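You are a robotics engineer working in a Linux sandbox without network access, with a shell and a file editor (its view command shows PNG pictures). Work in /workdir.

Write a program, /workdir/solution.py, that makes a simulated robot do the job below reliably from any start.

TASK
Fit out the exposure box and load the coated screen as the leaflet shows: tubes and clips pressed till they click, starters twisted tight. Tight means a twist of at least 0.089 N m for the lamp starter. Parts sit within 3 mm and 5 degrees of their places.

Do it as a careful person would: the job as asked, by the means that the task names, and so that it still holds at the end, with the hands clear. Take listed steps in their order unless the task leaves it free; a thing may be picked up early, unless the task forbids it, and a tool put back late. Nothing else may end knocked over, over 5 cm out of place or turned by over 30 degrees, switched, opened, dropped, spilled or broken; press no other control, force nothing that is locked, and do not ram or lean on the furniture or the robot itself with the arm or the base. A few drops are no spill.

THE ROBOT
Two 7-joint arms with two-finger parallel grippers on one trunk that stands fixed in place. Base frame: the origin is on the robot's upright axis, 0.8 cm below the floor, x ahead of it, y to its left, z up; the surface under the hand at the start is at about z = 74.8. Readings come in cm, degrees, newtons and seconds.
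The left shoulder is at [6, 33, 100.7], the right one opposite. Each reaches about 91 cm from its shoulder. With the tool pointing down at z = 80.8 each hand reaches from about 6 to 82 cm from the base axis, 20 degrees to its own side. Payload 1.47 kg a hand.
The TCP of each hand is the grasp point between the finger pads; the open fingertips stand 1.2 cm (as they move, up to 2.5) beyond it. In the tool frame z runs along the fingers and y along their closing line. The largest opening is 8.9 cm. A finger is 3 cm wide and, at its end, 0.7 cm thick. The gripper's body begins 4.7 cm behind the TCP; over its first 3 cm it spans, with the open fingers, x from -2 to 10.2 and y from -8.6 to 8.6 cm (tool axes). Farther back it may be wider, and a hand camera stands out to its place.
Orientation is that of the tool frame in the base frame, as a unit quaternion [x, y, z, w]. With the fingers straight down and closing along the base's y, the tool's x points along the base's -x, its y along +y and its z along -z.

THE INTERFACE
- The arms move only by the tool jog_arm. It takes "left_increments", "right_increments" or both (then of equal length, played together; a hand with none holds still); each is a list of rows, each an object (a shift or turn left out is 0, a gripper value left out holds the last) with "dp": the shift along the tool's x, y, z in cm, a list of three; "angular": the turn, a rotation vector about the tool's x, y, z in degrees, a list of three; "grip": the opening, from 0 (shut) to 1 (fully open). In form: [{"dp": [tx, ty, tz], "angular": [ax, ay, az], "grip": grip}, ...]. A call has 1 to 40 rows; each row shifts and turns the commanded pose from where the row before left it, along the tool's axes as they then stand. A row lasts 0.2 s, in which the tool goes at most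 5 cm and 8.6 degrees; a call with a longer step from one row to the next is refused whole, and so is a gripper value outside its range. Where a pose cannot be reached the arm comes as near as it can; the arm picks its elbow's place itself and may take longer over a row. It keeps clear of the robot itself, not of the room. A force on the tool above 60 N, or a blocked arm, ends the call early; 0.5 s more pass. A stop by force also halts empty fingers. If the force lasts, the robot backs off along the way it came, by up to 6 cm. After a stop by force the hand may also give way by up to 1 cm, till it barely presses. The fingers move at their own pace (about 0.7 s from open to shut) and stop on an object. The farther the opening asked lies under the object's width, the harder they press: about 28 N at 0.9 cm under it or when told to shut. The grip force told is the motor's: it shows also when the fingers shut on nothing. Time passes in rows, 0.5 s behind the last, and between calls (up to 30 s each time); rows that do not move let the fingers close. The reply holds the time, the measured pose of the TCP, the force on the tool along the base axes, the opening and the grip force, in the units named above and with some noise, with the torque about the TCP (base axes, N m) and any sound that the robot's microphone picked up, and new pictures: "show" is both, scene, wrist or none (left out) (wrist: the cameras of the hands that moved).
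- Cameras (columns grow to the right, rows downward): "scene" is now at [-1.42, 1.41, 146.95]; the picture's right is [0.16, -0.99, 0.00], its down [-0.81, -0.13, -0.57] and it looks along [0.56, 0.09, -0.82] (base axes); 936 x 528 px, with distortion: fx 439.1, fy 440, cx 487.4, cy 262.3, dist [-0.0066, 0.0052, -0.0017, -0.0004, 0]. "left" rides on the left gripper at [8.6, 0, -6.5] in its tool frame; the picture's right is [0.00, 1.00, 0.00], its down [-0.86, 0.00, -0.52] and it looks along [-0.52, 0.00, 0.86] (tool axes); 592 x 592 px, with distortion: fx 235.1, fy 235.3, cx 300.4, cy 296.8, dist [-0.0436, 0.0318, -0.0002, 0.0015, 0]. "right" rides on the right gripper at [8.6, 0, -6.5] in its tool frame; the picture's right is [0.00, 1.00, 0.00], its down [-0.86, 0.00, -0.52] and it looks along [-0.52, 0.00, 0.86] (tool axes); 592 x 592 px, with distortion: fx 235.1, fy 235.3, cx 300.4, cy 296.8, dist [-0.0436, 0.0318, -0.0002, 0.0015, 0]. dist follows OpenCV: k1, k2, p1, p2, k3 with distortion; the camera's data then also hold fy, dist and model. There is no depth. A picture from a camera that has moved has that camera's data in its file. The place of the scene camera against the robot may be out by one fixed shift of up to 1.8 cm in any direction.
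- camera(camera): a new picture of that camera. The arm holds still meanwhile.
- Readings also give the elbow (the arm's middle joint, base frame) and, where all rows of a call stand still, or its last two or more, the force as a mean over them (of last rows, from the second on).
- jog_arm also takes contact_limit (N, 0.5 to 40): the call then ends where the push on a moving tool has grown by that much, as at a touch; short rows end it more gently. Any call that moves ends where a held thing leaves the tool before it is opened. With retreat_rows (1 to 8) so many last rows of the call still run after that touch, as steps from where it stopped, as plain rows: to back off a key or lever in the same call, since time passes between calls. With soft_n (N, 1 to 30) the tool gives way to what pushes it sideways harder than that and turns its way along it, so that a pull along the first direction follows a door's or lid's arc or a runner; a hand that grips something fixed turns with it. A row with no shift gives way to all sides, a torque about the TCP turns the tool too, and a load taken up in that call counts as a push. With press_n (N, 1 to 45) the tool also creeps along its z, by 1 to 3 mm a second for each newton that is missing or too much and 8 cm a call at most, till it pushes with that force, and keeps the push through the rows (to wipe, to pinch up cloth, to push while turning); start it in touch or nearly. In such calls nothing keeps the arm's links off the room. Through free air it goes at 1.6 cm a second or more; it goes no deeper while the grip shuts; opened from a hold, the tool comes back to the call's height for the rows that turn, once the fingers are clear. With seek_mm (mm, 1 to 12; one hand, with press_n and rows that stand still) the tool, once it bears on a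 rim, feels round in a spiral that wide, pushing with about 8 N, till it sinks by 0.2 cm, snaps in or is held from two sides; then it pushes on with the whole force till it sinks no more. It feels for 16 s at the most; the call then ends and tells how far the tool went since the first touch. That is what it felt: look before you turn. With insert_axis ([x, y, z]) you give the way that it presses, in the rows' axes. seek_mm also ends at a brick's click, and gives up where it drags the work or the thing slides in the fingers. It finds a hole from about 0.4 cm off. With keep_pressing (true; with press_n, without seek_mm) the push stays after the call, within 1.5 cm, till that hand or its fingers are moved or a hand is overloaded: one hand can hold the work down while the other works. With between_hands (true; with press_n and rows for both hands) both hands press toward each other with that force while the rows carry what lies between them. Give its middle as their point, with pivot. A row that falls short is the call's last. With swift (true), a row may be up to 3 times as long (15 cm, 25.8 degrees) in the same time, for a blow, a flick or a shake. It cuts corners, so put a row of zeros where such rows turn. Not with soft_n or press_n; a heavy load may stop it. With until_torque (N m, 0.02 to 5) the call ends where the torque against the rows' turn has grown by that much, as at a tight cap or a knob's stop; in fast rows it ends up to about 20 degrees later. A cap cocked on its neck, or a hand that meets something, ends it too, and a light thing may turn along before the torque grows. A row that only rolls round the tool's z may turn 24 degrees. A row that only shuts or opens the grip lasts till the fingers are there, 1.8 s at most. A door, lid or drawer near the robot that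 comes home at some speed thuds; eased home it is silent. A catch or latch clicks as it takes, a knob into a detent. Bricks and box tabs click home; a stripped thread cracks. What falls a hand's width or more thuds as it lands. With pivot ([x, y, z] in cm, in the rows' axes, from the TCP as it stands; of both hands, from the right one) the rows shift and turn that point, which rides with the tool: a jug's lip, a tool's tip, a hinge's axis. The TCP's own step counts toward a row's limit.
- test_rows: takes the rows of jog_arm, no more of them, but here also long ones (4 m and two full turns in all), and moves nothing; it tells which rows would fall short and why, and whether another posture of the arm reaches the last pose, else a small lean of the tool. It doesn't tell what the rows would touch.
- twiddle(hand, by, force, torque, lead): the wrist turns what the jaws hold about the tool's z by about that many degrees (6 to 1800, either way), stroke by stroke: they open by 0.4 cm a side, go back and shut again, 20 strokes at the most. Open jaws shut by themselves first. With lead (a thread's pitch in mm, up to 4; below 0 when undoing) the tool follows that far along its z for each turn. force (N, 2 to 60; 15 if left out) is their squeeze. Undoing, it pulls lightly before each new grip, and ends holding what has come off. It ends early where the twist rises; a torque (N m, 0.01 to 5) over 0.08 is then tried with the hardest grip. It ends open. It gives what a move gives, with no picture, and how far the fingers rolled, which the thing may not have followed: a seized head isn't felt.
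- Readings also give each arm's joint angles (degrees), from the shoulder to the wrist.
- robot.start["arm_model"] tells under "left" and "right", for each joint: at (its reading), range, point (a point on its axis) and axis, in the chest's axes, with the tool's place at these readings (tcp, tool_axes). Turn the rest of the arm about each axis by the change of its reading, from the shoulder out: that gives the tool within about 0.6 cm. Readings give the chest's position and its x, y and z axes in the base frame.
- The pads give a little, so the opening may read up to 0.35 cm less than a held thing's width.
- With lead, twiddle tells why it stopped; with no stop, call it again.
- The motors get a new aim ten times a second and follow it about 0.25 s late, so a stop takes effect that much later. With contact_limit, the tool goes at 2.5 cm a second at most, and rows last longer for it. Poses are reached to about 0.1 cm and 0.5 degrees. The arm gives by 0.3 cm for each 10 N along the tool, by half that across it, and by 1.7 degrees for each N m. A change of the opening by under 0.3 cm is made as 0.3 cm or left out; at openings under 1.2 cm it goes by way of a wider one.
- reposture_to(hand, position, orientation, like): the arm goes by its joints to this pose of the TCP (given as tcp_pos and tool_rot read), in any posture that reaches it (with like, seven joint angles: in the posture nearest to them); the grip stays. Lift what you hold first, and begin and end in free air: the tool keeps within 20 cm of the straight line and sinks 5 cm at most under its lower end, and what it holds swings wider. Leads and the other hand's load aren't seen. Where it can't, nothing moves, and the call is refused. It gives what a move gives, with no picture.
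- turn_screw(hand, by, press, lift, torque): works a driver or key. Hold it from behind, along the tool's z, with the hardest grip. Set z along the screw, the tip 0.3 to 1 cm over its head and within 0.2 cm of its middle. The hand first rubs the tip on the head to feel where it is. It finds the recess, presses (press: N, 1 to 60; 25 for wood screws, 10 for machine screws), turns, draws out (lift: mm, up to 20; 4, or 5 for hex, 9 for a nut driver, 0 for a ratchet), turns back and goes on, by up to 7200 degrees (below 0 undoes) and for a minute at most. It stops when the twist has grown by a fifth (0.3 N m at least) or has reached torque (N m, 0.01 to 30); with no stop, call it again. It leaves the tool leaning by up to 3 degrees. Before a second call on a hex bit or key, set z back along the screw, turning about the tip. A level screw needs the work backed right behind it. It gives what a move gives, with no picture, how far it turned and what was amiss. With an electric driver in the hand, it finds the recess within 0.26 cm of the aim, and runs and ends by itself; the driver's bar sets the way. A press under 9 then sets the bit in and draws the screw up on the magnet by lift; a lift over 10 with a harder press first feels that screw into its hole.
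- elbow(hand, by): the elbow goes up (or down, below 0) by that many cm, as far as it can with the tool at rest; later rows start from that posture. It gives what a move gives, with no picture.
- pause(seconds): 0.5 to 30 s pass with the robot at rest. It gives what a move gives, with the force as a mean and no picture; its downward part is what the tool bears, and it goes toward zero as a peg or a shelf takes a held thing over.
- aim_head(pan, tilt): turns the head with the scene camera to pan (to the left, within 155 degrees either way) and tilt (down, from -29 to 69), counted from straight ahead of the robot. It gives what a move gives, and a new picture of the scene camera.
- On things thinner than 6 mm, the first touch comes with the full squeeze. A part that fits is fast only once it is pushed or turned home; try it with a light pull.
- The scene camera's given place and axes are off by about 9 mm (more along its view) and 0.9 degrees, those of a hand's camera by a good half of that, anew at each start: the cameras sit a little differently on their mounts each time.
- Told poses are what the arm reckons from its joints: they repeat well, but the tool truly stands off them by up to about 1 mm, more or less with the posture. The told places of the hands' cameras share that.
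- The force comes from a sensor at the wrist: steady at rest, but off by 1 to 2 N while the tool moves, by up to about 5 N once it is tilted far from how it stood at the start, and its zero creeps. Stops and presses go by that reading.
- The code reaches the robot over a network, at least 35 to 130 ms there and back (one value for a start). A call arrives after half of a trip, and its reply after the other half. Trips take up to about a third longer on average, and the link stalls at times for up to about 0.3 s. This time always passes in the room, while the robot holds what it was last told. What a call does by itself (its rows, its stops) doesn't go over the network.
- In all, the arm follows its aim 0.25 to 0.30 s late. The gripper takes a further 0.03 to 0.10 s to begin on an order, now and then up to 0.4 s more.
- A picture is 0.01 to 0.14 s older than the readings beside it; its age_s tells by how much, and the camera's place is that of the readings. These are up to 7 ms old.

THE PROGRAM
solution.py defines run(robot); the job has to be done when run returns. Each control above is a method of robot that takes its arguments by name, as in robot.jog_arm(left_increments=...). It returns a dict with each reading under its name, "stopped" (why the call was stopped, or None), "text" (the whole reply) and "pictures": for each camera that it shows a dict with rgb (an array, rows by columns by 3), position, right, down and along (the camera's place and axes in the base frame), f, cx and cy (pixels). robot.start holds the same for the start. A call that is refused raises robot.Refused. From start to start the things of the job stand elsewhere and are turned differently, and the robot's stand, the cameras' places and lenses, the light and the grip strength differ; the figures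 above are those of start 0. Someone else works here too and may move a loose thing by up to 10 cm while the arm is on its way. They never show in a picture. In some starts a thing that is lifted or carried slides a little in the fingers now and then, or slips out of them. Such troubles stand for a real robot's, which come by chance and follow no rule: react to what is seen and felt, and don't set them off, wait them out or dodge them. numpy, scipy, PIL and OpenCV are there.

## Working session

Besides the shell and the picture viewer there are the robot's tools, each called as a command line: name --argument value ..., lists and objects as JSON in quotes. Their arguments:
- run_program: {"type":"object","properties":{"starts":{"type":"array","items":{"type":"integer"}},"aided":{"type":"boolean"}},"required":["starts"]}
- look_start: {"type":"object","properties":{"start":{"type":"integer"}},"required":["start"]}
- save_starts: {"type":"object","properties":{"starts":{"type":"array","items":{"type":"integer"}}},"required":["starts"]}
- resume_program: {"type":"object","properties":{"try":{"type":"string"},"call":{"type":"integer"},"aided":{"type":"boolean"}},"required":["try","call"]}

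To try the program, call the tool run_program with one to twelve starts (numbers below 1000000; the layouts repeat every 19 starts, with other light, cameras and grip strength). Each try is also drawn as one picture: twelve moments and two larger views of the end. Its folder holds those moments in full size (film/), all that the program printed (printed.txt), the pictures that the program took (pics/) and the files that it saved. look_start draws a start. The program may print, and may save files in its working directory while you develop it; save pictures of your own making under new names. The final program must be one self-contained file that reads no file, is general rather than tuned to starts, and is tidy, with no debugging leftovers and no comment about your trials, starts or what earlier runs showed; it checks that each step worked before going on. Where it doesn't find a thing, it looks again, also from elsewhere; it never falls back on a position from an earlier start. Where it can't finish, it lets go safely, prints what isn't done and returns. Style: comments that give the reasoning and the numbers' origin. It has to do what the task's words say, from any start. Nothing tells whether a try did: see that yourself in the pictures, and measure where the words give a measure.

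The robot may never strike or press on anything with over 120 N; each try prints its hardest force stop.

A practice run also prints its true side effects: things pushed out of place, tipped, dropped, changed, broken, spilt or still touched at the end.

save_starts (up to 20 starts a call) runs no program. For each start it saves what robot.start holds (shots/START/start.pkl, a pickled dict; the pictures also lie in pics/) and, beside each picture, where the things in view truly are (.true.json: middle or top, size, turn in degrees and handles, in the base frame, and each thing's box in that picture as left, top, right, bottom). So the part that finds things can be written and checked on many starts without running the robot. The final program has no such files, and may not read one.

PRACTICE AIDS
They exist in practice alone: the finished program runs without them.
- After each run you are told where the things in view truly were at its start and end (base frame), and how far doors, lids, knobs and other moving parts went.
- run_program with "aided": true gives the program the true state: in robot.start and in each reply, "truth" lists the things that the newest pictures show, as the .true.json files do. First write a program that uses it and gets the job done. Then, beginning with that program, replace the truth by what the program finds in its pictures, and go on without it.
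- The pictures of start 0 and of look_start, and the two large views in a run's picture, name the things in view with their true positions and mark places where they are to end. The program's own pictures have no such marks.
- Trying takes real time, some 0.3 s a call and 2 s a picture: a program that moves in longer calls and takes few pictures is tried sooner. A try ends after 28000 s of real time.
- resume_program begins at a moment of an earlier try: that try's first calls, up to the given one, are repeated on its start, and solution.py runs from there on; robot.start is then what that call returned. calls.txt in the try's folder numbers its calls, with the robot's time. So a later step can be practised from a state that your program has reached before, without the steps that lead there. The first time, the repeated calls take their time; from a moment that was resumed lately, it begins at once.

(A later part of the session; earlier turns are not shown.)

```bash
cd /workdir && cat dev/p4_arm.py dev/p2_models.py
```

```text
# ---------------------------------------------------------------- the arms

FULL_OPENING = 8.9
STILL = {"dp": [0, 0, 0]}
STIFFNESS = vec(90, 90, 40)  # N per cm: the arm's 67 across and 33 along, and some more to keep it calm
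ROW_SHIFT, ROW_TURN = 4.0, 8.0  # a little under a row's limits of 5 cm and 8.6 degrees


class Trouble(Exception):
    """A step did not work out; `place` tells where to look, if not where work was last done."""

    def __init__(self, what, place=None):
        super().__init__(what)
        self.place = place


class Arm:
    """One arm: its kinematics, its latest readings and its moves."""

    def __init__(self, robot, side):
        self.robot, self.side = robot, side
        model, start = robot.start["arm_model"][side], robot.start
        chest = Pose(start["chest position"], np.array(start["chest axes"], float).T)
        self.points, self.axes = chest(model["point"]), unit(model["axis"]) @ chest.R.T
        self.zero, self.limits = vec(*model["at"]), np.array(model["range"], float)
        self.tool = chest @ Pose(model["tcp"], np.array(model["tool_axes"], float).T)
        self.shoulder = self.points[0]
        self.sign = 1 if side == "left" else -1  # the arms mirror each other
        self.mount = Mount()
        self.part = self.hold = self.grasp = None  # what it holds, how, and that part's pose in the tool frame
        self.unloaded = np.zeros((2, 3))
        self.clicked = False
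        self.read(start)

    def read(self, reply):
        side = self.side
        self.pose = Pose(reply[side + "_tcp_pos"], Rotation.from_quat(reply[side + "_tool_rot"]).as_matrix())
        self.wrench = np.array([reply[side + "_force"], reply[side + "_moment"]], float)
        self.push, self.moment = self.wrench - self.unloaded @ self.pose.R.T
        self.width, self.joints = reply[side + "_grip_width"], vec(*reply[side + "_joint angles"])
        self.clicked |= bool(re.search("heard.*(snap|click)", reply["text"]))
        if self.part:
            self.part.pose = self.pose @ self.grasp
        return reply

    # -- kinematics, for many postures at once

    def chain(self, joints):
        """The joints' points and axes and the tool's place and axes."""
        n = len(joints)
        R, shift = np.tile(np.eye(3), (n, 1, 1)), np.zeros((n, 3))
        points, axes = np.empty((n, 7, 3)), np.empty((n, 7, 3))
        for j, angle in enumerate(np.radians(joints - self.zero).T):
            points[:, j], axes[:, j] = R @ self.points[j] + shift, R @ self.axes[j]
            K = np.cross(np.eye(3), self.axes[j])
            R = R @ (np.eye(3) + np.sin(angle)[:, None, None] * K + (1 - np.cos(angle))[:, None, None] * (K @ K))
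            shift = points[:, j] - R @ self.points[j]
        return points, axes, R @ self.tool.p + shift, R @ self.tool.R

    def bearings(self, poses):
        """The camera's yaw counted from the arm's outward direction, 0 to 360 degrees.

        The last joint is at its stop near 0 and 360, so no move may cross there."""
        out, R = np.array([p.p - self.shoulder for p in poses]), np.array([p.R for p in poses])
        yaw = np.arctan2(-R[:, 1, 0] - R[:, 0, 1], R[:, 1, 1] - R[:, 0, 0])
        return np.degrees(yaw - np.arctan2(out[:, 1], out[:, 0])) % 360

    def polar(self, radius, azimuth, z, bearing=180.0, *lean):
        """A tool pose told from the shoulder."""
        p = flat(self.shoulder, azimuth)([radius, 0, 0])
        return aimed([p[0], p[1], z], azimuth + bearing, lean or (0, 0))

    def solve(self, poses):
        """Elbow-up joint angles for each pose, and how many degrees each has to spare."""
        goal, wanted = np.array([p.p for p in poses]), np.array([p.R for p in poses])
        joints = np.tile(vec(0, 15, 0, 95, 0, 75, 0), (len(poses), 1))
        out, bearing = goal - 20 * wanted[:, :, 2] - self.shoulder, self.bearings(poses)
        joints[:, 0] = -self.sign * np.degrees(np.arctan2(out[:, 1], out[:, 0]))
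        joints[:, 6] = self.sign * (bearing - 180)
        free = [0, 1, 3, 4, 5, 6]  # the third joint stays at 0, which keeps the elbow up
        for _ in range(14):
            points, axes, p, R = self.chain(joints)
            spin = 0.5 * np.cross(R, wanted, axis=1).sum(2)
            miss = np.c_[goal - p, 30 * spin]  # a radian counts as 30 cm
            J = np.concatenate([np.cross(axes, p[:, None] - points), 30 * axes], 2)[:, free]
            step = np.degrees(np.linalg.solve(J @ J.transpose(0, 2, 1) + 0.5 * np.eye(6), J @ miss[..., None])[..., 0])
            joints[:, free] += step / np.maximum(np.abs(step).max(1, keepdims=True) / 25, 1)
        spare = np.minimum(joints - self.limits[:, 0], self.limits[:, 1] - joints).min(1) - 12
        # The elbow is straight at 23 degrees and the wrist at 0; both are kept well bent.
        spare = np.min([spare, joints[:, 3] - 42, joints[:, 5] - 18, 158 - np.abs(bearing - 180)], 0)
        return joints, np.where(np.linalg.norm(miss, axis=1) < 0.2, spare, -90.0)

    # -- moves

    def rows(self, poses, shift=ROW_SHIFT, turning=ROW_TURN):
        """Rows that lead from where the tool is through the poses."""
        rows, last = [], self.pose
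        for pose in poses:
            way, spin = pose.p - last.p, turn_of(last.R.T @ pose.R)
            n = int(max(norm(way) / shift, norm(spin) / turning)) + 1
            for k in range(n):
                axes = last.R @ turn(spin * k / n)
                rows.append({"dp": (way @ axes / n).tolist(), "angular": (spin / n).tolist()})
            last = pose
        return rows

    def jog(self, rows, **options):
        for k in range(0, len(rows), 40):
            reply = self.read(self.robot.jog_arm(**{self.side + "_increments": rows[k:k + 40]}, **options))
            if self.part and self.width < self.hold.width - 0.7:
                part = self.let_go()
                raise Trouble(f"the {part.kind.name} slipped out of the fingers", part.pose.p)
            if reply["stopped"]:
                break
        return reply

    def go(self, *poses, shift=ROW_SHIFT, turning=ROW_TURN, opening=None, **options):
        rows = self.rows(poses, shift, turning)
        if opening is not None:
            rows[len(rows) // 2]["grip"] = min(opening / FULL_OPENING, 1.0)
        return self.jog(rows, **options)

    def grip(self, opening):
        return self.jog([{"grip": float(np.clip(opening / FULL_OPENING, 0, 1))}])

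    def lever(self):
        """How far from its middle the part is held."""
        return norm(self.hold.tool([0, 0, 1.5]) - self.part.hull.middle)

    def let_go(self):
        """Forget the held part, and return it."""
        part, self.part = self.part, None
        return part

    def reposture(self, pose):
        """Go there by the joints, ending with the elbow up."""
        self.read(self.robot.reposture_to(hand=self.side, position=pose.p.tolist(),
                                          orientation=Rotation.from_matrix(pose.R).as_quat().tolist(),
                                          like=self.solve([pose])[0][0].tolist()))

    def raise_elbow(self):
        """Left to itself the elbow wanders down to the side over many moves, till the arm locks."""
        now, best = self.chain(np.vstack([self.joints, self.solve([self.pose])[0]]))[0][:, 3, 2]
        if now < best - 1.2:
            self.read(self.robot.elbow(hand=self.side, by=20))

    def route(self, start, goal, tuck):
        """Poses that swing round the shoulder from start to goal.

        The turning is done no farther out than `tuck`, and never across the wrist's stop. A hand that
        leant out to reach far leans less as it comes in, or its wrist would lock straight."""
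        marks = [vec(norm((p.p - self.shoulder)[:2]), heading(p.p - self.shoulder), p.p[2], bearing, *yaw_and_lean(p)[1])
                 for p, bearing in zip((start, goal), self.bearings([start, goal]))]
        marks[1:1] = [mark * min(tuck / mark[0], 1) ** vec(1, 0, 0, 0, 2, 2) for mark in marks]
        poses = [self.polar(*marks[0])]
        for one, other in zip(marks, marks[1:]):
            change = other - one
            way = norm([change[0], max(one[0], other[0]) * np.radians(change[1]), change[2]])
            n = int(np.ceil(1.1 * max(way / ROW_SHIFT, norm([change[1] + change[3], *change[4:]]) / ROW_TURN)))
            poses += [self.polar(*(one + change * (k + 1) / n)) for k in range(n)]
        return poses

    def row(self, step):
        """The row for a small shift and turn in base axes."""
        return {"dp": (step[:3] @ self.pose.R).tolist(), "angular": (step[3:] @ self.pose.R).tolist()}

    def nudge(self, shift, spin=(0, 0, 0)):
        """One small step, and two still rows for a steady force reading."""
        return self.jog([self.row(np.r_[shift, spin]), STILL, STILL])

    def settle(self, pose):
        """Take out what the joints' play has left of a move to this pose."""
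        for _ in range(3):
            miss = self.pose.step_to(pose)
            if norm(miss[:3]) < 0.04 and norm(miss[3:]) < 0.25:
                break
            self.go(pose, shift=0.5, turning=2.0)

    def tare(self):
        """Count forces from now. The sensor's errors turn with the tool, so they are kept in its axes."""
        self.jog([STILL] * 3)
        self.unloaded = self.wrench @ self.pose.R
        self.push, self.moment = np.zeros((2, 3))

    def give(self):
        """The step by which the arm gives for each newton of upward push, as measured from 32 to 75 cm out.

        It gives along the tool, and the whole arm turns up about the shoulder."""
        out = (self.pose.p - self.shoulder) * LEVEL
        return np.r_[out / 2000 + (0.045 + out @ out / 83000) * UP, np.cross(out, UP) / 700]

    def bear(self, more, sinking=0.0, spin=(0, 0, 0)):
        """One step in touch that adds so many newtons straight down, and gives way to any force from the side."""
        step = -more * self.give()
        self.nudge(step[:3] + self.push * LEVEL / STIFFNESS - sinking * UP, step[3:] + spin)

    def press(self, goal, force):
        """Sink toward a pose, and up to 1 cm past it, till the push is `force` or something clicks.

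        In free air each step is steered back onto the line. Returns how far above the goal it ended."""
        sank = 0.0
        for _ in range(40):
            miss = self.pose.step_to(goal)
            if self.push[2] > force or self.clicked or miss[2] > 1.0:
                break
            if norm(self.push) < 1.2:
                self.nudge([*miss[:2], -0.2], miss[3:])
            else:
                self.bear(min(2.5, force + 1 - self.push[2]), sank, miss[3:] / 2)
                sank = np.clip(self.pose.step_to(goal)[2] - miss[2], 0, 0.1)
        return self.pose.p[2] - goal.p[2]

    def shove(self, force):
        """Push that hard for a moment. Far out the arm gives so much for it that it cannot be kept up past a call."""
        step = (self.push[2] - force) * self.give() / 6
        self.jog([self.row(step)] * 6 + [STILL] * 3 + [self.row(-step)] * 6 + [STILL] * 2)

    def relax(self):
        """Take the push off, or the hand would jump when the fingers open."""
        for _ in range(5):
            if self.push[2] < 4 and norm(self.push[:2]) < 2:
                break
            self.bear(0.7 * (2 - self.push[2]))

    def look(self):
        """A picture at rest; the still row makes it come with the pose that belongs to it."""
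        picture = self.jog([STILL], show="wrist")["pictures"][self.side]
        pads = BLACK if self.width > 8 else HIDES  # wide open they show sharply; beside a part they shade it
        return View(picture, self.mount, [Thing(gripper(self.width, pads), self.pose)])


# ---------------------------------------------------------------- the parts
# All sizes are in cm, as measured on the parts with the hands' cameras and fingers.

# Paints, the more telling ones last. HIDES only covers things and CLEAR is seen through.
# SHINY may look lighter or darker than what is behind it.
CLEAR, HIDES, UNKNOWN, PLAIN, WOOD, WHITE, SHINY, STEEL, BLACK, LILAC, BLUE, GREEN, YELLOW = range(-2, 11)
BOARD = 0.6  # the parts are laid out on boards this thick, or beside them on the bench
SIDES = (-1, 1)
END_FOR_END = Pose(R=turn([180, 0, 0]))
CAMERA = vec(8.6, 0, -6.5)  # a hand's camera in the tool frame


def both(half, middle=0.0):
    return middle - half, middle + half


def frame(paint, outer, inner, z):
    """Four bars round an opening; outer and inner are half sizes."""
    return [bar for k in SIDES for bar in (Block(paint, both(outer[0]), (k * inner[1], k * outer[1]), z),
                                           Block(paint, (k * inner[0], k * outer[0]), both(inner[1]), z))]


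def tip_length(width):
    """How far the fingertips stand beyond the TCP: they swing on links of 5.5 cm."""
    return float(np.sqrt(5.5 ** 2 - (width / 2 - 0.9) ** 2) - 3.0)


def gripper(width, pads=HIDES):
    """The gripper's parts in the tool frame."""
    tip = tip_length(width)
    solids = [Block(HIDES, both(2.2), both(5.2), (-16, -5.0))]
    for side in SIDES:
        for paint, half, y, z in ((pads, 1.5, (0.04, 0.78), (-3.8, -0.12)), (HIDES, 1.3, (0.7, 1.3), (-3.9, -0.8)),
                                  (HIDES, 1.55, (0.2, 1.6), (-5.0, -3.7)), (HIDES, 1.6, (0.2, 2.1), (-7.5, -3.9)),
                                  (HIDES, 0.8, (1.0, 4.15), (-9.5, -4.4))):
            solids.append(Block(paint, both(half), side * (width / 2 + vec(*y)), tip + vec(*z)))
    return solids


@functools.lru_cache(None)
def hand_cloud(width):
    """Points all over the hand: the gripper, its camera and stalk, its motor and the wrist."""
    return Thing(gripper(width) + [
        Block(HIDES, (6.0, 10.6), both(2.3), (-9.0, -4.7)), Block(HIDES, (2.0, 10.6), both(1.0), (-17.0, -9.0)),
        Block(HIDES, (-5.5, 3.8), both(5.2), (-18.0, -8.0)), Drum(HIDES, 5.5, (-32.0, -18.0))], Pose()).cloud


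@functools.lru_cache(None)
def jaw_cloud(width):
    """Points all through the gap between the pads, where nothing but the part itself may be pinched."""
    return Block(HIDES, both(1.6), both(2), tip_length(width) + vec(-2.5, -0.3)).cloud() * [1, width / 4 + 0.15, 1]


class Hold:
    """A way to hold a part: the tool's pose in the part's frame, and the width between the pads."""

    def __init__(self, tool, width, cost):
        self.tool, self.width, self.cost = tool, width, cost


def pinch(point, width, yaw=0.0, lean=0.0, cost=0.0, level=Pose()):
    """The hold whose fingers reach down to `point`, which is given in the frame `level`.

    Leaning fingers pinch nearer to their low corner, which covers more of the part."""
    R = aimed(point, yaw, (0, lean)).R
    off = -np.clip(lean / 25, -0.8, 0.8)
    tip = vec(*point) + UP * (1.5 - abs(off)) * np.sin(np.radians(abs(lean)))
    return Hold(level @ Pose(tip - R @ vec(off, 0, tip_length(width)), R), width, cost)


class Kind:
    """A sort of thing.

    rests: its poses on a level surface. period: the turn about its z after which it looks the
    same (0 if it is round). cell: the grid it is searched on, about half its smallest plain
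    feature. seats: where it belongs, in the frame of its base. lead: how far above its seat it
    first comes between its guides. sought: shapes for the search to look for instead of its outline."""

    def __init__(self, name, solids, period, cell, rests=(Pose(),), base=None, seats=(), lead=0.0, holds=(),
                 sought=()):
        self.name, self.solids, self.period, self.cell, self.rests = name, solids, period, cell, rests
        self.base, self.seats, self.lead, self.holds = base, seats, lead, holds
        self.sought = [[solid] for solid in sought] or [solids]
        self.size = self.at(Pose()).hull.half.max()  # half its length

    def at(self, pose):
        return Thing(self.solids, pose, self)

    def twins(self, pose, either_end=False):
        """The poses in which it looks just as in this one."""
        if not self.period and abs(pose.axis[2]) < 0.99:  # a round thing's x is counted from straight down
            pose = pose @ flat(yaw=heading(-UP @ pose.R))
        ends = [pose, pose @ END_FOR_END] if either_end else [pose]
        return [end @ flat(yaw=yaw) for end in ends for yaw in range(0, 360, self.period or 15)]


# The box's frame: on the bench under its middle, x toward the end with the sockets.
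LANES = (-6.2, 0.0, 6.2)
STUDS = [(j * 11.0, k * 13.1) for j in SIDES for k in SIDES]
BOX = Kind("exposure box", [
    Block(PLAIN, both(15.8), both(11.0), (0, 1.6)),
    *frame(BLUE, (17.5, 14.0), (17.0, 12.2), (0, 6.7)), *frame(BLUE, (17.0, 12.2), (15.8, 11.0), (1.6, 6.15)),
    *(Drum(WHITE, 0.33, (6.7, 7.8), stud) for stud in STUDS),
    *(Drum(BLACK, 1.44, (1.6, 2.6), (12.2, y)) for y in LANES),
    *(Block(HIDES, both(0.4, x), both(1.1, y), (1.6, top))
      for y in LANES for x, top in ((8.2, 4.2), (-14.2, 4.2), (5.0, 3.1), (-11.0, 3.1)))], 360, 1.0)

# An A3 sheet that leans back and faces the reader within 45 degrees; a thing to keep clear of.
LEAFLET = Kind("leaflet", [Block(WHITE, (0, 30.5), both(21.0), (-0.3, 0))], 90, 1.0,
               rests=[Pose([0, 0, 0.3], turn([0, -60, 0]))])

TUBE = Kind("lamp tube", [Drum(LILAC, 0.78, both(9.6)), Drum(PLAIN, 0.7, both(10.6))], 0, 0.5,
            rests=[lying([0, 0, 1.3])], base=BOX, seats=[lying([-3.0, y, 3.1]) for y in LANES], lead=1.9,
            holds=[pinch((0, 0, low), 1.6, 0, lean, cost, lying().inv())
                   for low, cost in ((-0.9, 0), (-0.5, 1)) for lean in (0, 15, 30)])

# A starter's z points from its foot to its top. It goes into its socket held from above.
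STARTER = Kind("lamp starter", [Drum(SHINY, 1.07, both(1.68)), Drum(SHINY, 0.95, both(1.8))], 0, 0.35,
               sought=[Drum(WHITE, 1.07, both(1.8))], rests=[flat([0, 0, 1.8]), lying([0, 0, 1.07])],
               base=BOX, seats=[flat([12.2, y, 3.9]) for y in LANES], lead=0.5,
               holds=[pinch((0, 0, 0.2), 2.1, 0, lean) for lean in (0, 12, 24, 33)])
# One that lies is taken across its foot half, which leaves the top half free for the other hand.
CROSSWISE = pinch((-1.5, 0, -0.8), 2.1, level=lying().inv())
# Where that hold has no room, it is first fetched out: by its sides or its ends, with the hand off to one side.
FETCHING = [pinch(flat(yaw=yaw)([k * off, 0, -0.85]), width, yaw, k * lean, off + yaw / 180, lying().inv())
            for width, yaw in ((2.1, 0), (3.6, 90)) for k in SIDES
            for off, lean in ((0.2, 0), (1.1, 0), (0.4, 15), (1.7, 15), (0.4, 30), (1.2, 30))]

PANE = Kind("acrylic pane", [
    Block(PLAIN, both(16.8), both(12.0), (0, 0.5)), Block(BLACK, both(9.77), both(1.9), (0.5, 0.52)),
    *(Block(BLACK, both(2.45), both(0.6, k * 10.6), (0.5, 3.1)) for k in SIDES),
    *(Block(BLACK, j * vec(*x), k * vec(*y), (0.5, 0.85)) for j in SIDES for k in SIDES
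      for x, y in (((15.15, 15.65), (6.0, 8.15)), ((13.5, 15.15), (7.65, 8.15))))], 180, 0.6,
    base=BOX, seats=[flat([0, 0, 6.2])], lead=0.8,
    holds=[pinch((0, 10.6, 0.65), 1.2, yaw, lean) for yaw in (0, 180) for lean in (0, 15, 30)])
HINGE = vec(0, -12.0, 1.3)  # a little above the edge far from the held tab, so that this draws back from the box's wall


def tipped(degrees, slide=0.0):
    """The pane tipped up like a lid. To save reach, its far edge may slide after the hand, in cm a degree."""
    return Pose().nudged(vec(0, slide * max(degrees - 10, 0), 0, degrees, 0, 0), HINGE)


SCREEN = Kind("coated screen", [Block(GREEN, both(12.5), both(5.0), (0, 0.1)),
                                *frame(WOOD, (15.0, 7.5), (12.5, 5.0), (0, 2.2))], 180, 0.8,
              base=PANE, seats=[flat([0, 0, 0.5])], lead=0.6,
              holds=[pinch((x, y, 0.5), 2.5, along + back, lean, cost)
                     for x, y, along, cost in ((0, 6.25, 0, 0), (7, 6.25, 0, 1.5), (-7, 6.25, 0, 1.5),
                                               (13.75, 0, 90, 0.5), (13.75, 2.2, 90, 1), (13.75, -2.2, 90, 1))
                     for back in (0, 180) for lean in (0, 15, 30, 42)])

PAD = Kind("pressure pad", [
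    Block(BLACK, both(12.25), both(4.75), (0, 2.65)), Block(WOOD, both(12.25), both(4.75), (2.65, 3.0)),
    Block(WOOD, both(2.5), both(0.8), (3.0, 5.6)),
    *(Drum(BLACK, 2.72, (3.0, 3.3), (k * 8.0, 0), bore=2.33) for k in SIDES)], 180, 0.4,
    base=SCREEN, seats=[flat([0, 0, 0.17])], lead=2.1,
    holds=[pinch((0, 0, 3.5), width, yaw, lean, cost)
           for width, yaw, cost in ((1.6, 0, 0), (5.0, 90, 1)) for lean in (0, 15, 28, 40, 52)])

CLIP = Kind("pane clip", [Drum(YELLOW, 1.57, (0.04, 0.3)), Drum(YELLOW, 0.85, (0.3, 1.86))], 0, 0.4,
            base=BOX, seats=[flat([*stud, 6.72]) for stud in STUDS], lead=1.1,
            holds=[pinch((0, 0, 0.5), 1.8, 0, lean) for lean in (0, 12, 24, 36, -12, -24)])

WEIGHT = Kind("steel weight", [Drum(STEEL, 2.2, (0, 3.7)), Drum(SHINY, 2.17, (3.7, 3.8)), Drum(STEEL, 0.6, (3.8, 5.0)),
                               Drum(SHINY, 1.2, (5.05, 6.0)), Drum(SHINY, 1.0, (6.0, 6.2))], 0, 0.45,
              # It is about as grey as the bench; what stands out is light tops over a dark side.
              sought=[Drum(STEEL, 2.5, (0, 1.0)), Drum(WHITE, 2.2, (3.7, 3.8)), Drum(WHITE, 1.15, (6.15, 6.25))],
              rests=[Pose(), lying([-3.1, 0, 2.2])], base=PAD, seats=[flat([k * 8.0, 0, 3.0]) for k in SIDES], lead=0.35,
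              # By its knob. If it has fallen over, by its body: with a lean that turns the other way as
              # it is righted, or from above, to be laid down pointing a handier way first.
              holds=[*(pinch((0, 0, 4.25), 2.4, 0, lean) for lean in (0, 12, 24, 36, -12)),
                     *(pinch((0, 0, 0.8), 4.4, 0, k * lean, 1) for k in SIDES for lean in (30, 45, 58)),
                     *(pinch((2, 0, -1.2), 4.4, yaw, lean, 2, lying().inv()) for yaw in (0, 180) for lean in (0, 25))])

ORDER = (TUBE, STARTER, PANE, CLIP, SCREEN, PAD, WEIGHT)  # the steps of the leaflet

# The two cradles and the piece of board under a tube that waits, in a level frame at the tube's middle.
RACK = [Block(CLEAR, both(9.0), both(3.0), (-1.9, -1.3)),
        *(Block(CLEAR, both(0.7, k * 7.3), both(1.4), (-1.3, 0.0)) for k in SIDES)]
# The robot's own trunk and shoulders, which a carried part must not sweep into.
TRUNK = [Drum(CLEAR, 16.0, (0, 150)), Block(CLEAR, (-5, 14), both(42), (84, 112))]
```

```bash
cd /workdir && cat dev/mc.py dev/setup_dry.py dev/dbg.py && cat dev/moved.py | head -30
```

```text
"""mc.py KIND n layouts... : move a part of that kind by 8 cm in n directions; is there a plan?"""
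import sys; sys.path.insert(0,'/workdir/dev')
from setup_dry import *
kind=eval(sys.argv[1]); N=int(sys.argv[2]); rng=np.random.default_rng(0); tot=bad=0
for s in map(int,sys.argv[3:]):
    J,B,P=setup(s)
    for k in ORDER[:ORDER.index(kind)]:
        B.loose=[p for p in B.loose if p.kind is not k]
        for x in k.seats: B.fitted[x]=k.at(B.base(k).pose@x)
    parts=[p for p in B.loose if p.kind is kind]; rest=[p for p in B.loose if p.kind is not kind]; out=[]
    for n in range(N):
        p=parts[rng.integers(len(parts))]; q=kind.at(p.pose.moved(flat(yaw=360*n/N)([8,0,0])))
        B.loose=rest+[q]
        if B.gap(q.pose(q.cloud),q)<0.3: out.append('-'); continue
        tot+=1
        try: m=P.next_move(kind); out.append('%.0f'%m.cost)
        except Trouble: bad+=1; out.append('X%.0f'%min(norm((q.pose.p-a.shoulder)[:2]) for a in J.arms))
    print(s,' '.join(out),flush=True)
print(kind.name,bad,tot)
"""planner dry run on the true layouts: no vision, no physics"""
import sys,time; sys.path.insert(0,'/workdir/dev')
from lib import *
class Rb: pass
def truth(s):
    T={}
    for c in ('scene','left','right'):
        for t in json.load(open(f'/workdir/shots/{s}/pics/000_{c}.true.json'))['things']: T[t['name'],tuple(t['centre'])]=t
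    return list(T.values())
def setup(s):
    r=Rb(); r.start=pickle.load(open(f'/workdir/shots/{s}/start.pkl','rb')); J=Job(r); B=J.bench; P=J.planner; t0=time.time()
    T=truth(s); B.box=from_truth(T[0]); B.loose=[from_truth(t) for t in T[1:]]
    for p in B.loose:
        if p.kind is not TUBE and p.kind is not STARTER: p.pose.p[2]=max(p.pose.p[2],B.level)
    yw=[heading(p.pose.axis) for p in B.loose if p.kind is TUBE][0]+90
    F=flat(B.box.pose.p,yw); ext=F.local(B.box.pose(B.box.cloud))[:,0].max()
    B.fixtures.append(LEAFLET.at(F@flat([ext+8,0,0])@LEAFLET.rests[0])); B.note_spots()
    for a in J.arms: a.pose=J.rest_pose(a)
    return J,B,P


# ======================= DEV logging wrapper =======================
import time as _time, pickle as _pickle, traceback as _tb
np.set_printoptions(linewidth=200, precision=2, suppress=True)
_S = dict(n=0, t=0.0, truth=[], depth=0, log=None, pic=0, job=None)
def L(*a):
    if _S['log'] is None: _S['log'] = open('log.txt', 'w')
    print('[%d %.0f p%d]' % (_S['n'], _S['t'], _S['pic']) + ' ' * (1 + _S['depth']), *a, file=_S['log'], flush=True)
class _Proxy:
    def __init__(s, r): s._r = r; s.start = r.start; s.Refused = r.Refused
    def __getattr__(s, name):
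        f = getattr(s._r, name)
        def g(**k):
            try: r = f(**k)
            except s._r.Refused as e:
                _S['n'] += 1; L('REFUSED', name, str(e)[:300]); raise
            _S['n'] += 1; _S['t'] = r.get('time_s', 0)
            if _S['t'] > 2600: raise RuntimeError('dev time cap')
            if r.get('truth'): _S['truth'] = r['truth']
            if r.get('pictures'): _S['pic'] += 1
            if r.get('stopped'): L('STOPPED', name, r['stopped'].split(':',1)[-1][:70])
            m = re.findall('heard[^\n]*', r['text'])
            if m: L(*m)
            t = [l for l in r['text'].split('\n') if l and not re.match('(left|right|time|chest|head|stopped|heard|picture)', l) or 'short' in l or 'first touch' in l]
            if t: L('TEXT', ' | '.join(t)[:300])
            if 'seek_mm' in k: L('seek:', [l for l in r['text'].split('\n') if not re.match('(left_|right_|time|chest|head|.* joints allow)', l)])
            return r
        return g
def _true(part):
    T = _S['truth']; T = T.get('things', []) if isinstance(T, dict) else T
    c = part.pose(part.hull.middle); C = [t for t in T if t['name'] == part.kind.name and 'centre' in t]
    if not C: return ''
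    t = min(C, key=lambda t: norm(vec(*t['centre']) - c))
    return 'err %s' % (c - t['centre']) + (' tilt %s' % t['tilt'] if t.get('tilt') else '')
def _d(x):
    if isinstance(x, Arm): return x.side
    if isinstance(x, Thing): return '%s@%s' % (x.kind.name if x.kind else '?', x.pose.p)
    if isinstance(x, Kind): return x.name
    if isinstance(x, Pose): return 'P%s' % x.p
    if isinstance(x, Option): return 'opt(%s c%.1f lean%.0f op%.1f %s)' % (x.arm.side, x.cost, angle_between((x.pose @ x.hold.tool).axis, -UP), x.opening, x.pose.p)
    if isinstance(x, (int, float, bool, np.floating, np.bool_)): return '%.2f' % x
    return ''
def _wrap(cls, name, after=None):
    f = getattr(cls, name)
    def g(s, *a, **k):
        L(name, *[_d(x) for x in a]); _S['depth'] += 1
        try:
            r = f(s, *a, **k)
            if after: L('=>', after(s, r, *a))
            return r
        except Trouble as e:
            if not getattr(e, 'told', 0): L('TROUBLE', e); e.told = 1
            raise
        finally: _S['depth'] -= 1
    setattr(cls, name, g)
for _n in 'survey look_again hand_over place set_down turn_over empty_hands feel_for_hole'.split():
    if hasattr(Job, _n): _wrap(Job, _n)
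for _n in 'seat_tube seat_clip seat_starter lay_in'.split():
    _wrap(Job, _n, lambda s, r, arm, tool, *a: '%s off %s F %s M %s ' % (r, arm.pose.p - tool.p, arm.push, arm.moment) + ' '.join(s.__dict__.pop('twists', [])))
_wrap(Job, 'calibrate', lambda s, r, arm, *a: '%s %s box %s %.1f %s' % (arm.mount.error.p, turn_of(arm.mount.error.R), s.bench.box.pose.p, s.bench.box.pose.yaw, _true(s.bench.box)))
_wrap(Job, 'close_on', lambda s, r, arm, *a: 'w %.2f F %s j %s' % (arm.width, arm.push, arm.joints.round()))
_wrap(Job, 'push_home', lambda s, r, arm, tool: '%s off %s F %s' % (r, arm.pose.p - tool.p, arm.push)); _wrap(Job, 'click_in'); _wrap(Job, 'check_laid'); _wrap(Job, 'inspect'); _wrap(Job, 'wind_back'); _wrap(Job, 'holds_fast', lambda s, r, *a: r); _wrap(Job, 'tip_up', lambda s, r, arm, *a: 'tip %.0f F %s M %s w %.2f' % (arm.part.tip, arm.push, arm.moment, arm.width)); _wrap(Job, 'tip', lambda s, r, arm, *a: 'F %s M %s w %.2f' % (arm.push, arm.moment, arm.width))
_wrap(Arm, 'press', lambda s, r, *a: '%.2f F %s click %s' % (r, s.push, s.clicked))
_wrap(Arm, 'reposture'); _wrap(Job, 'pick', lambda s, r, part, take, put: '%s WEIGHT %s %.1f w %.2f' % (r, part.kind.name, part.weight, take.arm.width))
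_wrap(Bench, 'review', lambda s, r, *a: ' '.join(p.kind.name.split()[1][:3] + str(p.pose.p.round(1)) for p in s.loose))
_fit, _find = fit, Bench.find
def fit(thing, views, *a, **k):
    pose, share = _fit(thing, views, *a, **k)
    if not _S.get('quiet'): L('fit', thing.kind.name, len(views), 'step', thing.pose.step_to(pose), 'share %.2f' % share, _true(thing.at(pose)))
    if not _S.get('quiet'):
        _REC.append(dict(n=_S['n'], who=_tb.extract_stack()[-2].name, thing=_pl(thing), views=[(v.index, v.width, v.mount.error.p, v.mount.error.R, [_pl(t) for t in v.hand]) for v in views],
            others=[_pl(t) for t in a[0] if t is not thing and t not in k.get('riders', ())], args=a[1:], riders=[_pl(t) for t in k.get('riders', ())], result=(pose.p, pose.R, share), truth=_S['truth']))
    return pose, share
_REC = []
_fih = fit_in_hand
def fit_in_hand(part, tool, view, others, suspect):
    _S['quiet'] = 1; pose = _fih(part, tool, view, others, suspect); _S['quiet'] = 0
    share = _fit(part.at(pose), [view], others, [1e-3] * 6, (2,))[1]; pin = tool @ Pose([0, 0, 1.5]); d = pin.inv() @ pose @ part.pose.inv() @ pin
    L('in hand', part.kind.name, 'step', d.p, turn_of(d.R).round(1), 'share %.2f' % share, 'was', _true(part), 'now', _true(part.at(pose)))
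    _REC.append(dict(n=_S['n'], who='measure_grasp', thing=_pl(part), views=[(v.index, v.width, v.mount.error.p, v.mount.error.R, [_pl(t) for t in v.hand]) for v in [view]],
            others=[_pl(t) for t in others], riders=[], result=(pose.p, pose.R, share), truth=_S['truth']))
    return pose
def _pl(t): return (t.kind.name if t.kind else None, t.pose.p, t.pose.R)
_look = Arm.look
def _l(s):
    v = _look(s); v.index = _S['pic']; v.width = s.width; return v
Arm.look = _l
def _qfind(s, kind, *a, **k):
    _S['quiet'] = 1
    try: r = _find(s, kind, *a, **k)
    finally: _S['quiet'] = 0
    L('find', kind.name, len(r), np.sort([t[1] for t in s.tried])[::-1][:7])
    return r
Bench.find = _qfind
_fit_all = Job.fit_all
def _save(job, name):
    robot = job.robot
    for o in (job, *job.arms): o.robot = None
    try: L('STATE', name)
    finally:
        for o in (job, *job.arms): o.robot = robot
def _fa(s, kind):
    L('=====', kind.name); return _fit_all(s, kind)
Job.fit_all = _fa
_run = run
def run(robot):
    t0 = _time.process_time()
    try: _run(_Proxy(robot))
    except Exception:
        L(_tb.format_exc()); print(_tb.format_exc()[-700:])
    _pickle.dump(_REC, open('fits.pkl', 'wb'))
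    print('calls %d pics %d time %.0f cpu %.0f' % (_S['n'], _S['pic'], _S['t'], _time.process_time() - t0))
import sys,glob,pickle,numpy as np,os
for d in sorted(glob.glob('/workdir/data/0*_start*')):
    if not os.path.exists(d+'/fits.pkl'): continue
    F=pickle.load(open(d+'/fits.pkl','rb')); seen=set()
    for f in F:
        if f['who'] not in('attempt','locate') or len(f['views'])!=1 or f['n'] in seen: continue
        seen.add(f['n'])
        k,p,R=f['thing']; C=[np.array(t['centre']) for t in f['truth'] if t['name']==k]
        others=[o[1] for o in f['others'] if o[0]==k]
        C=[c for c in C if all(np.linalg.norm((c-o)[:2])>0.8 for o in others)]
        if not C: continue
        c=min(C,key=lambda c:np.linalg.norm((c-p)[:2]))
        if np.linalg.norm((c-p)[:2])>1.5: print(d[-11:],f['n'],k,p[:2].round(1),(c-p)[:2].round(1),'%.1f'%np.linalg.norm((c-p)[:2]))
```

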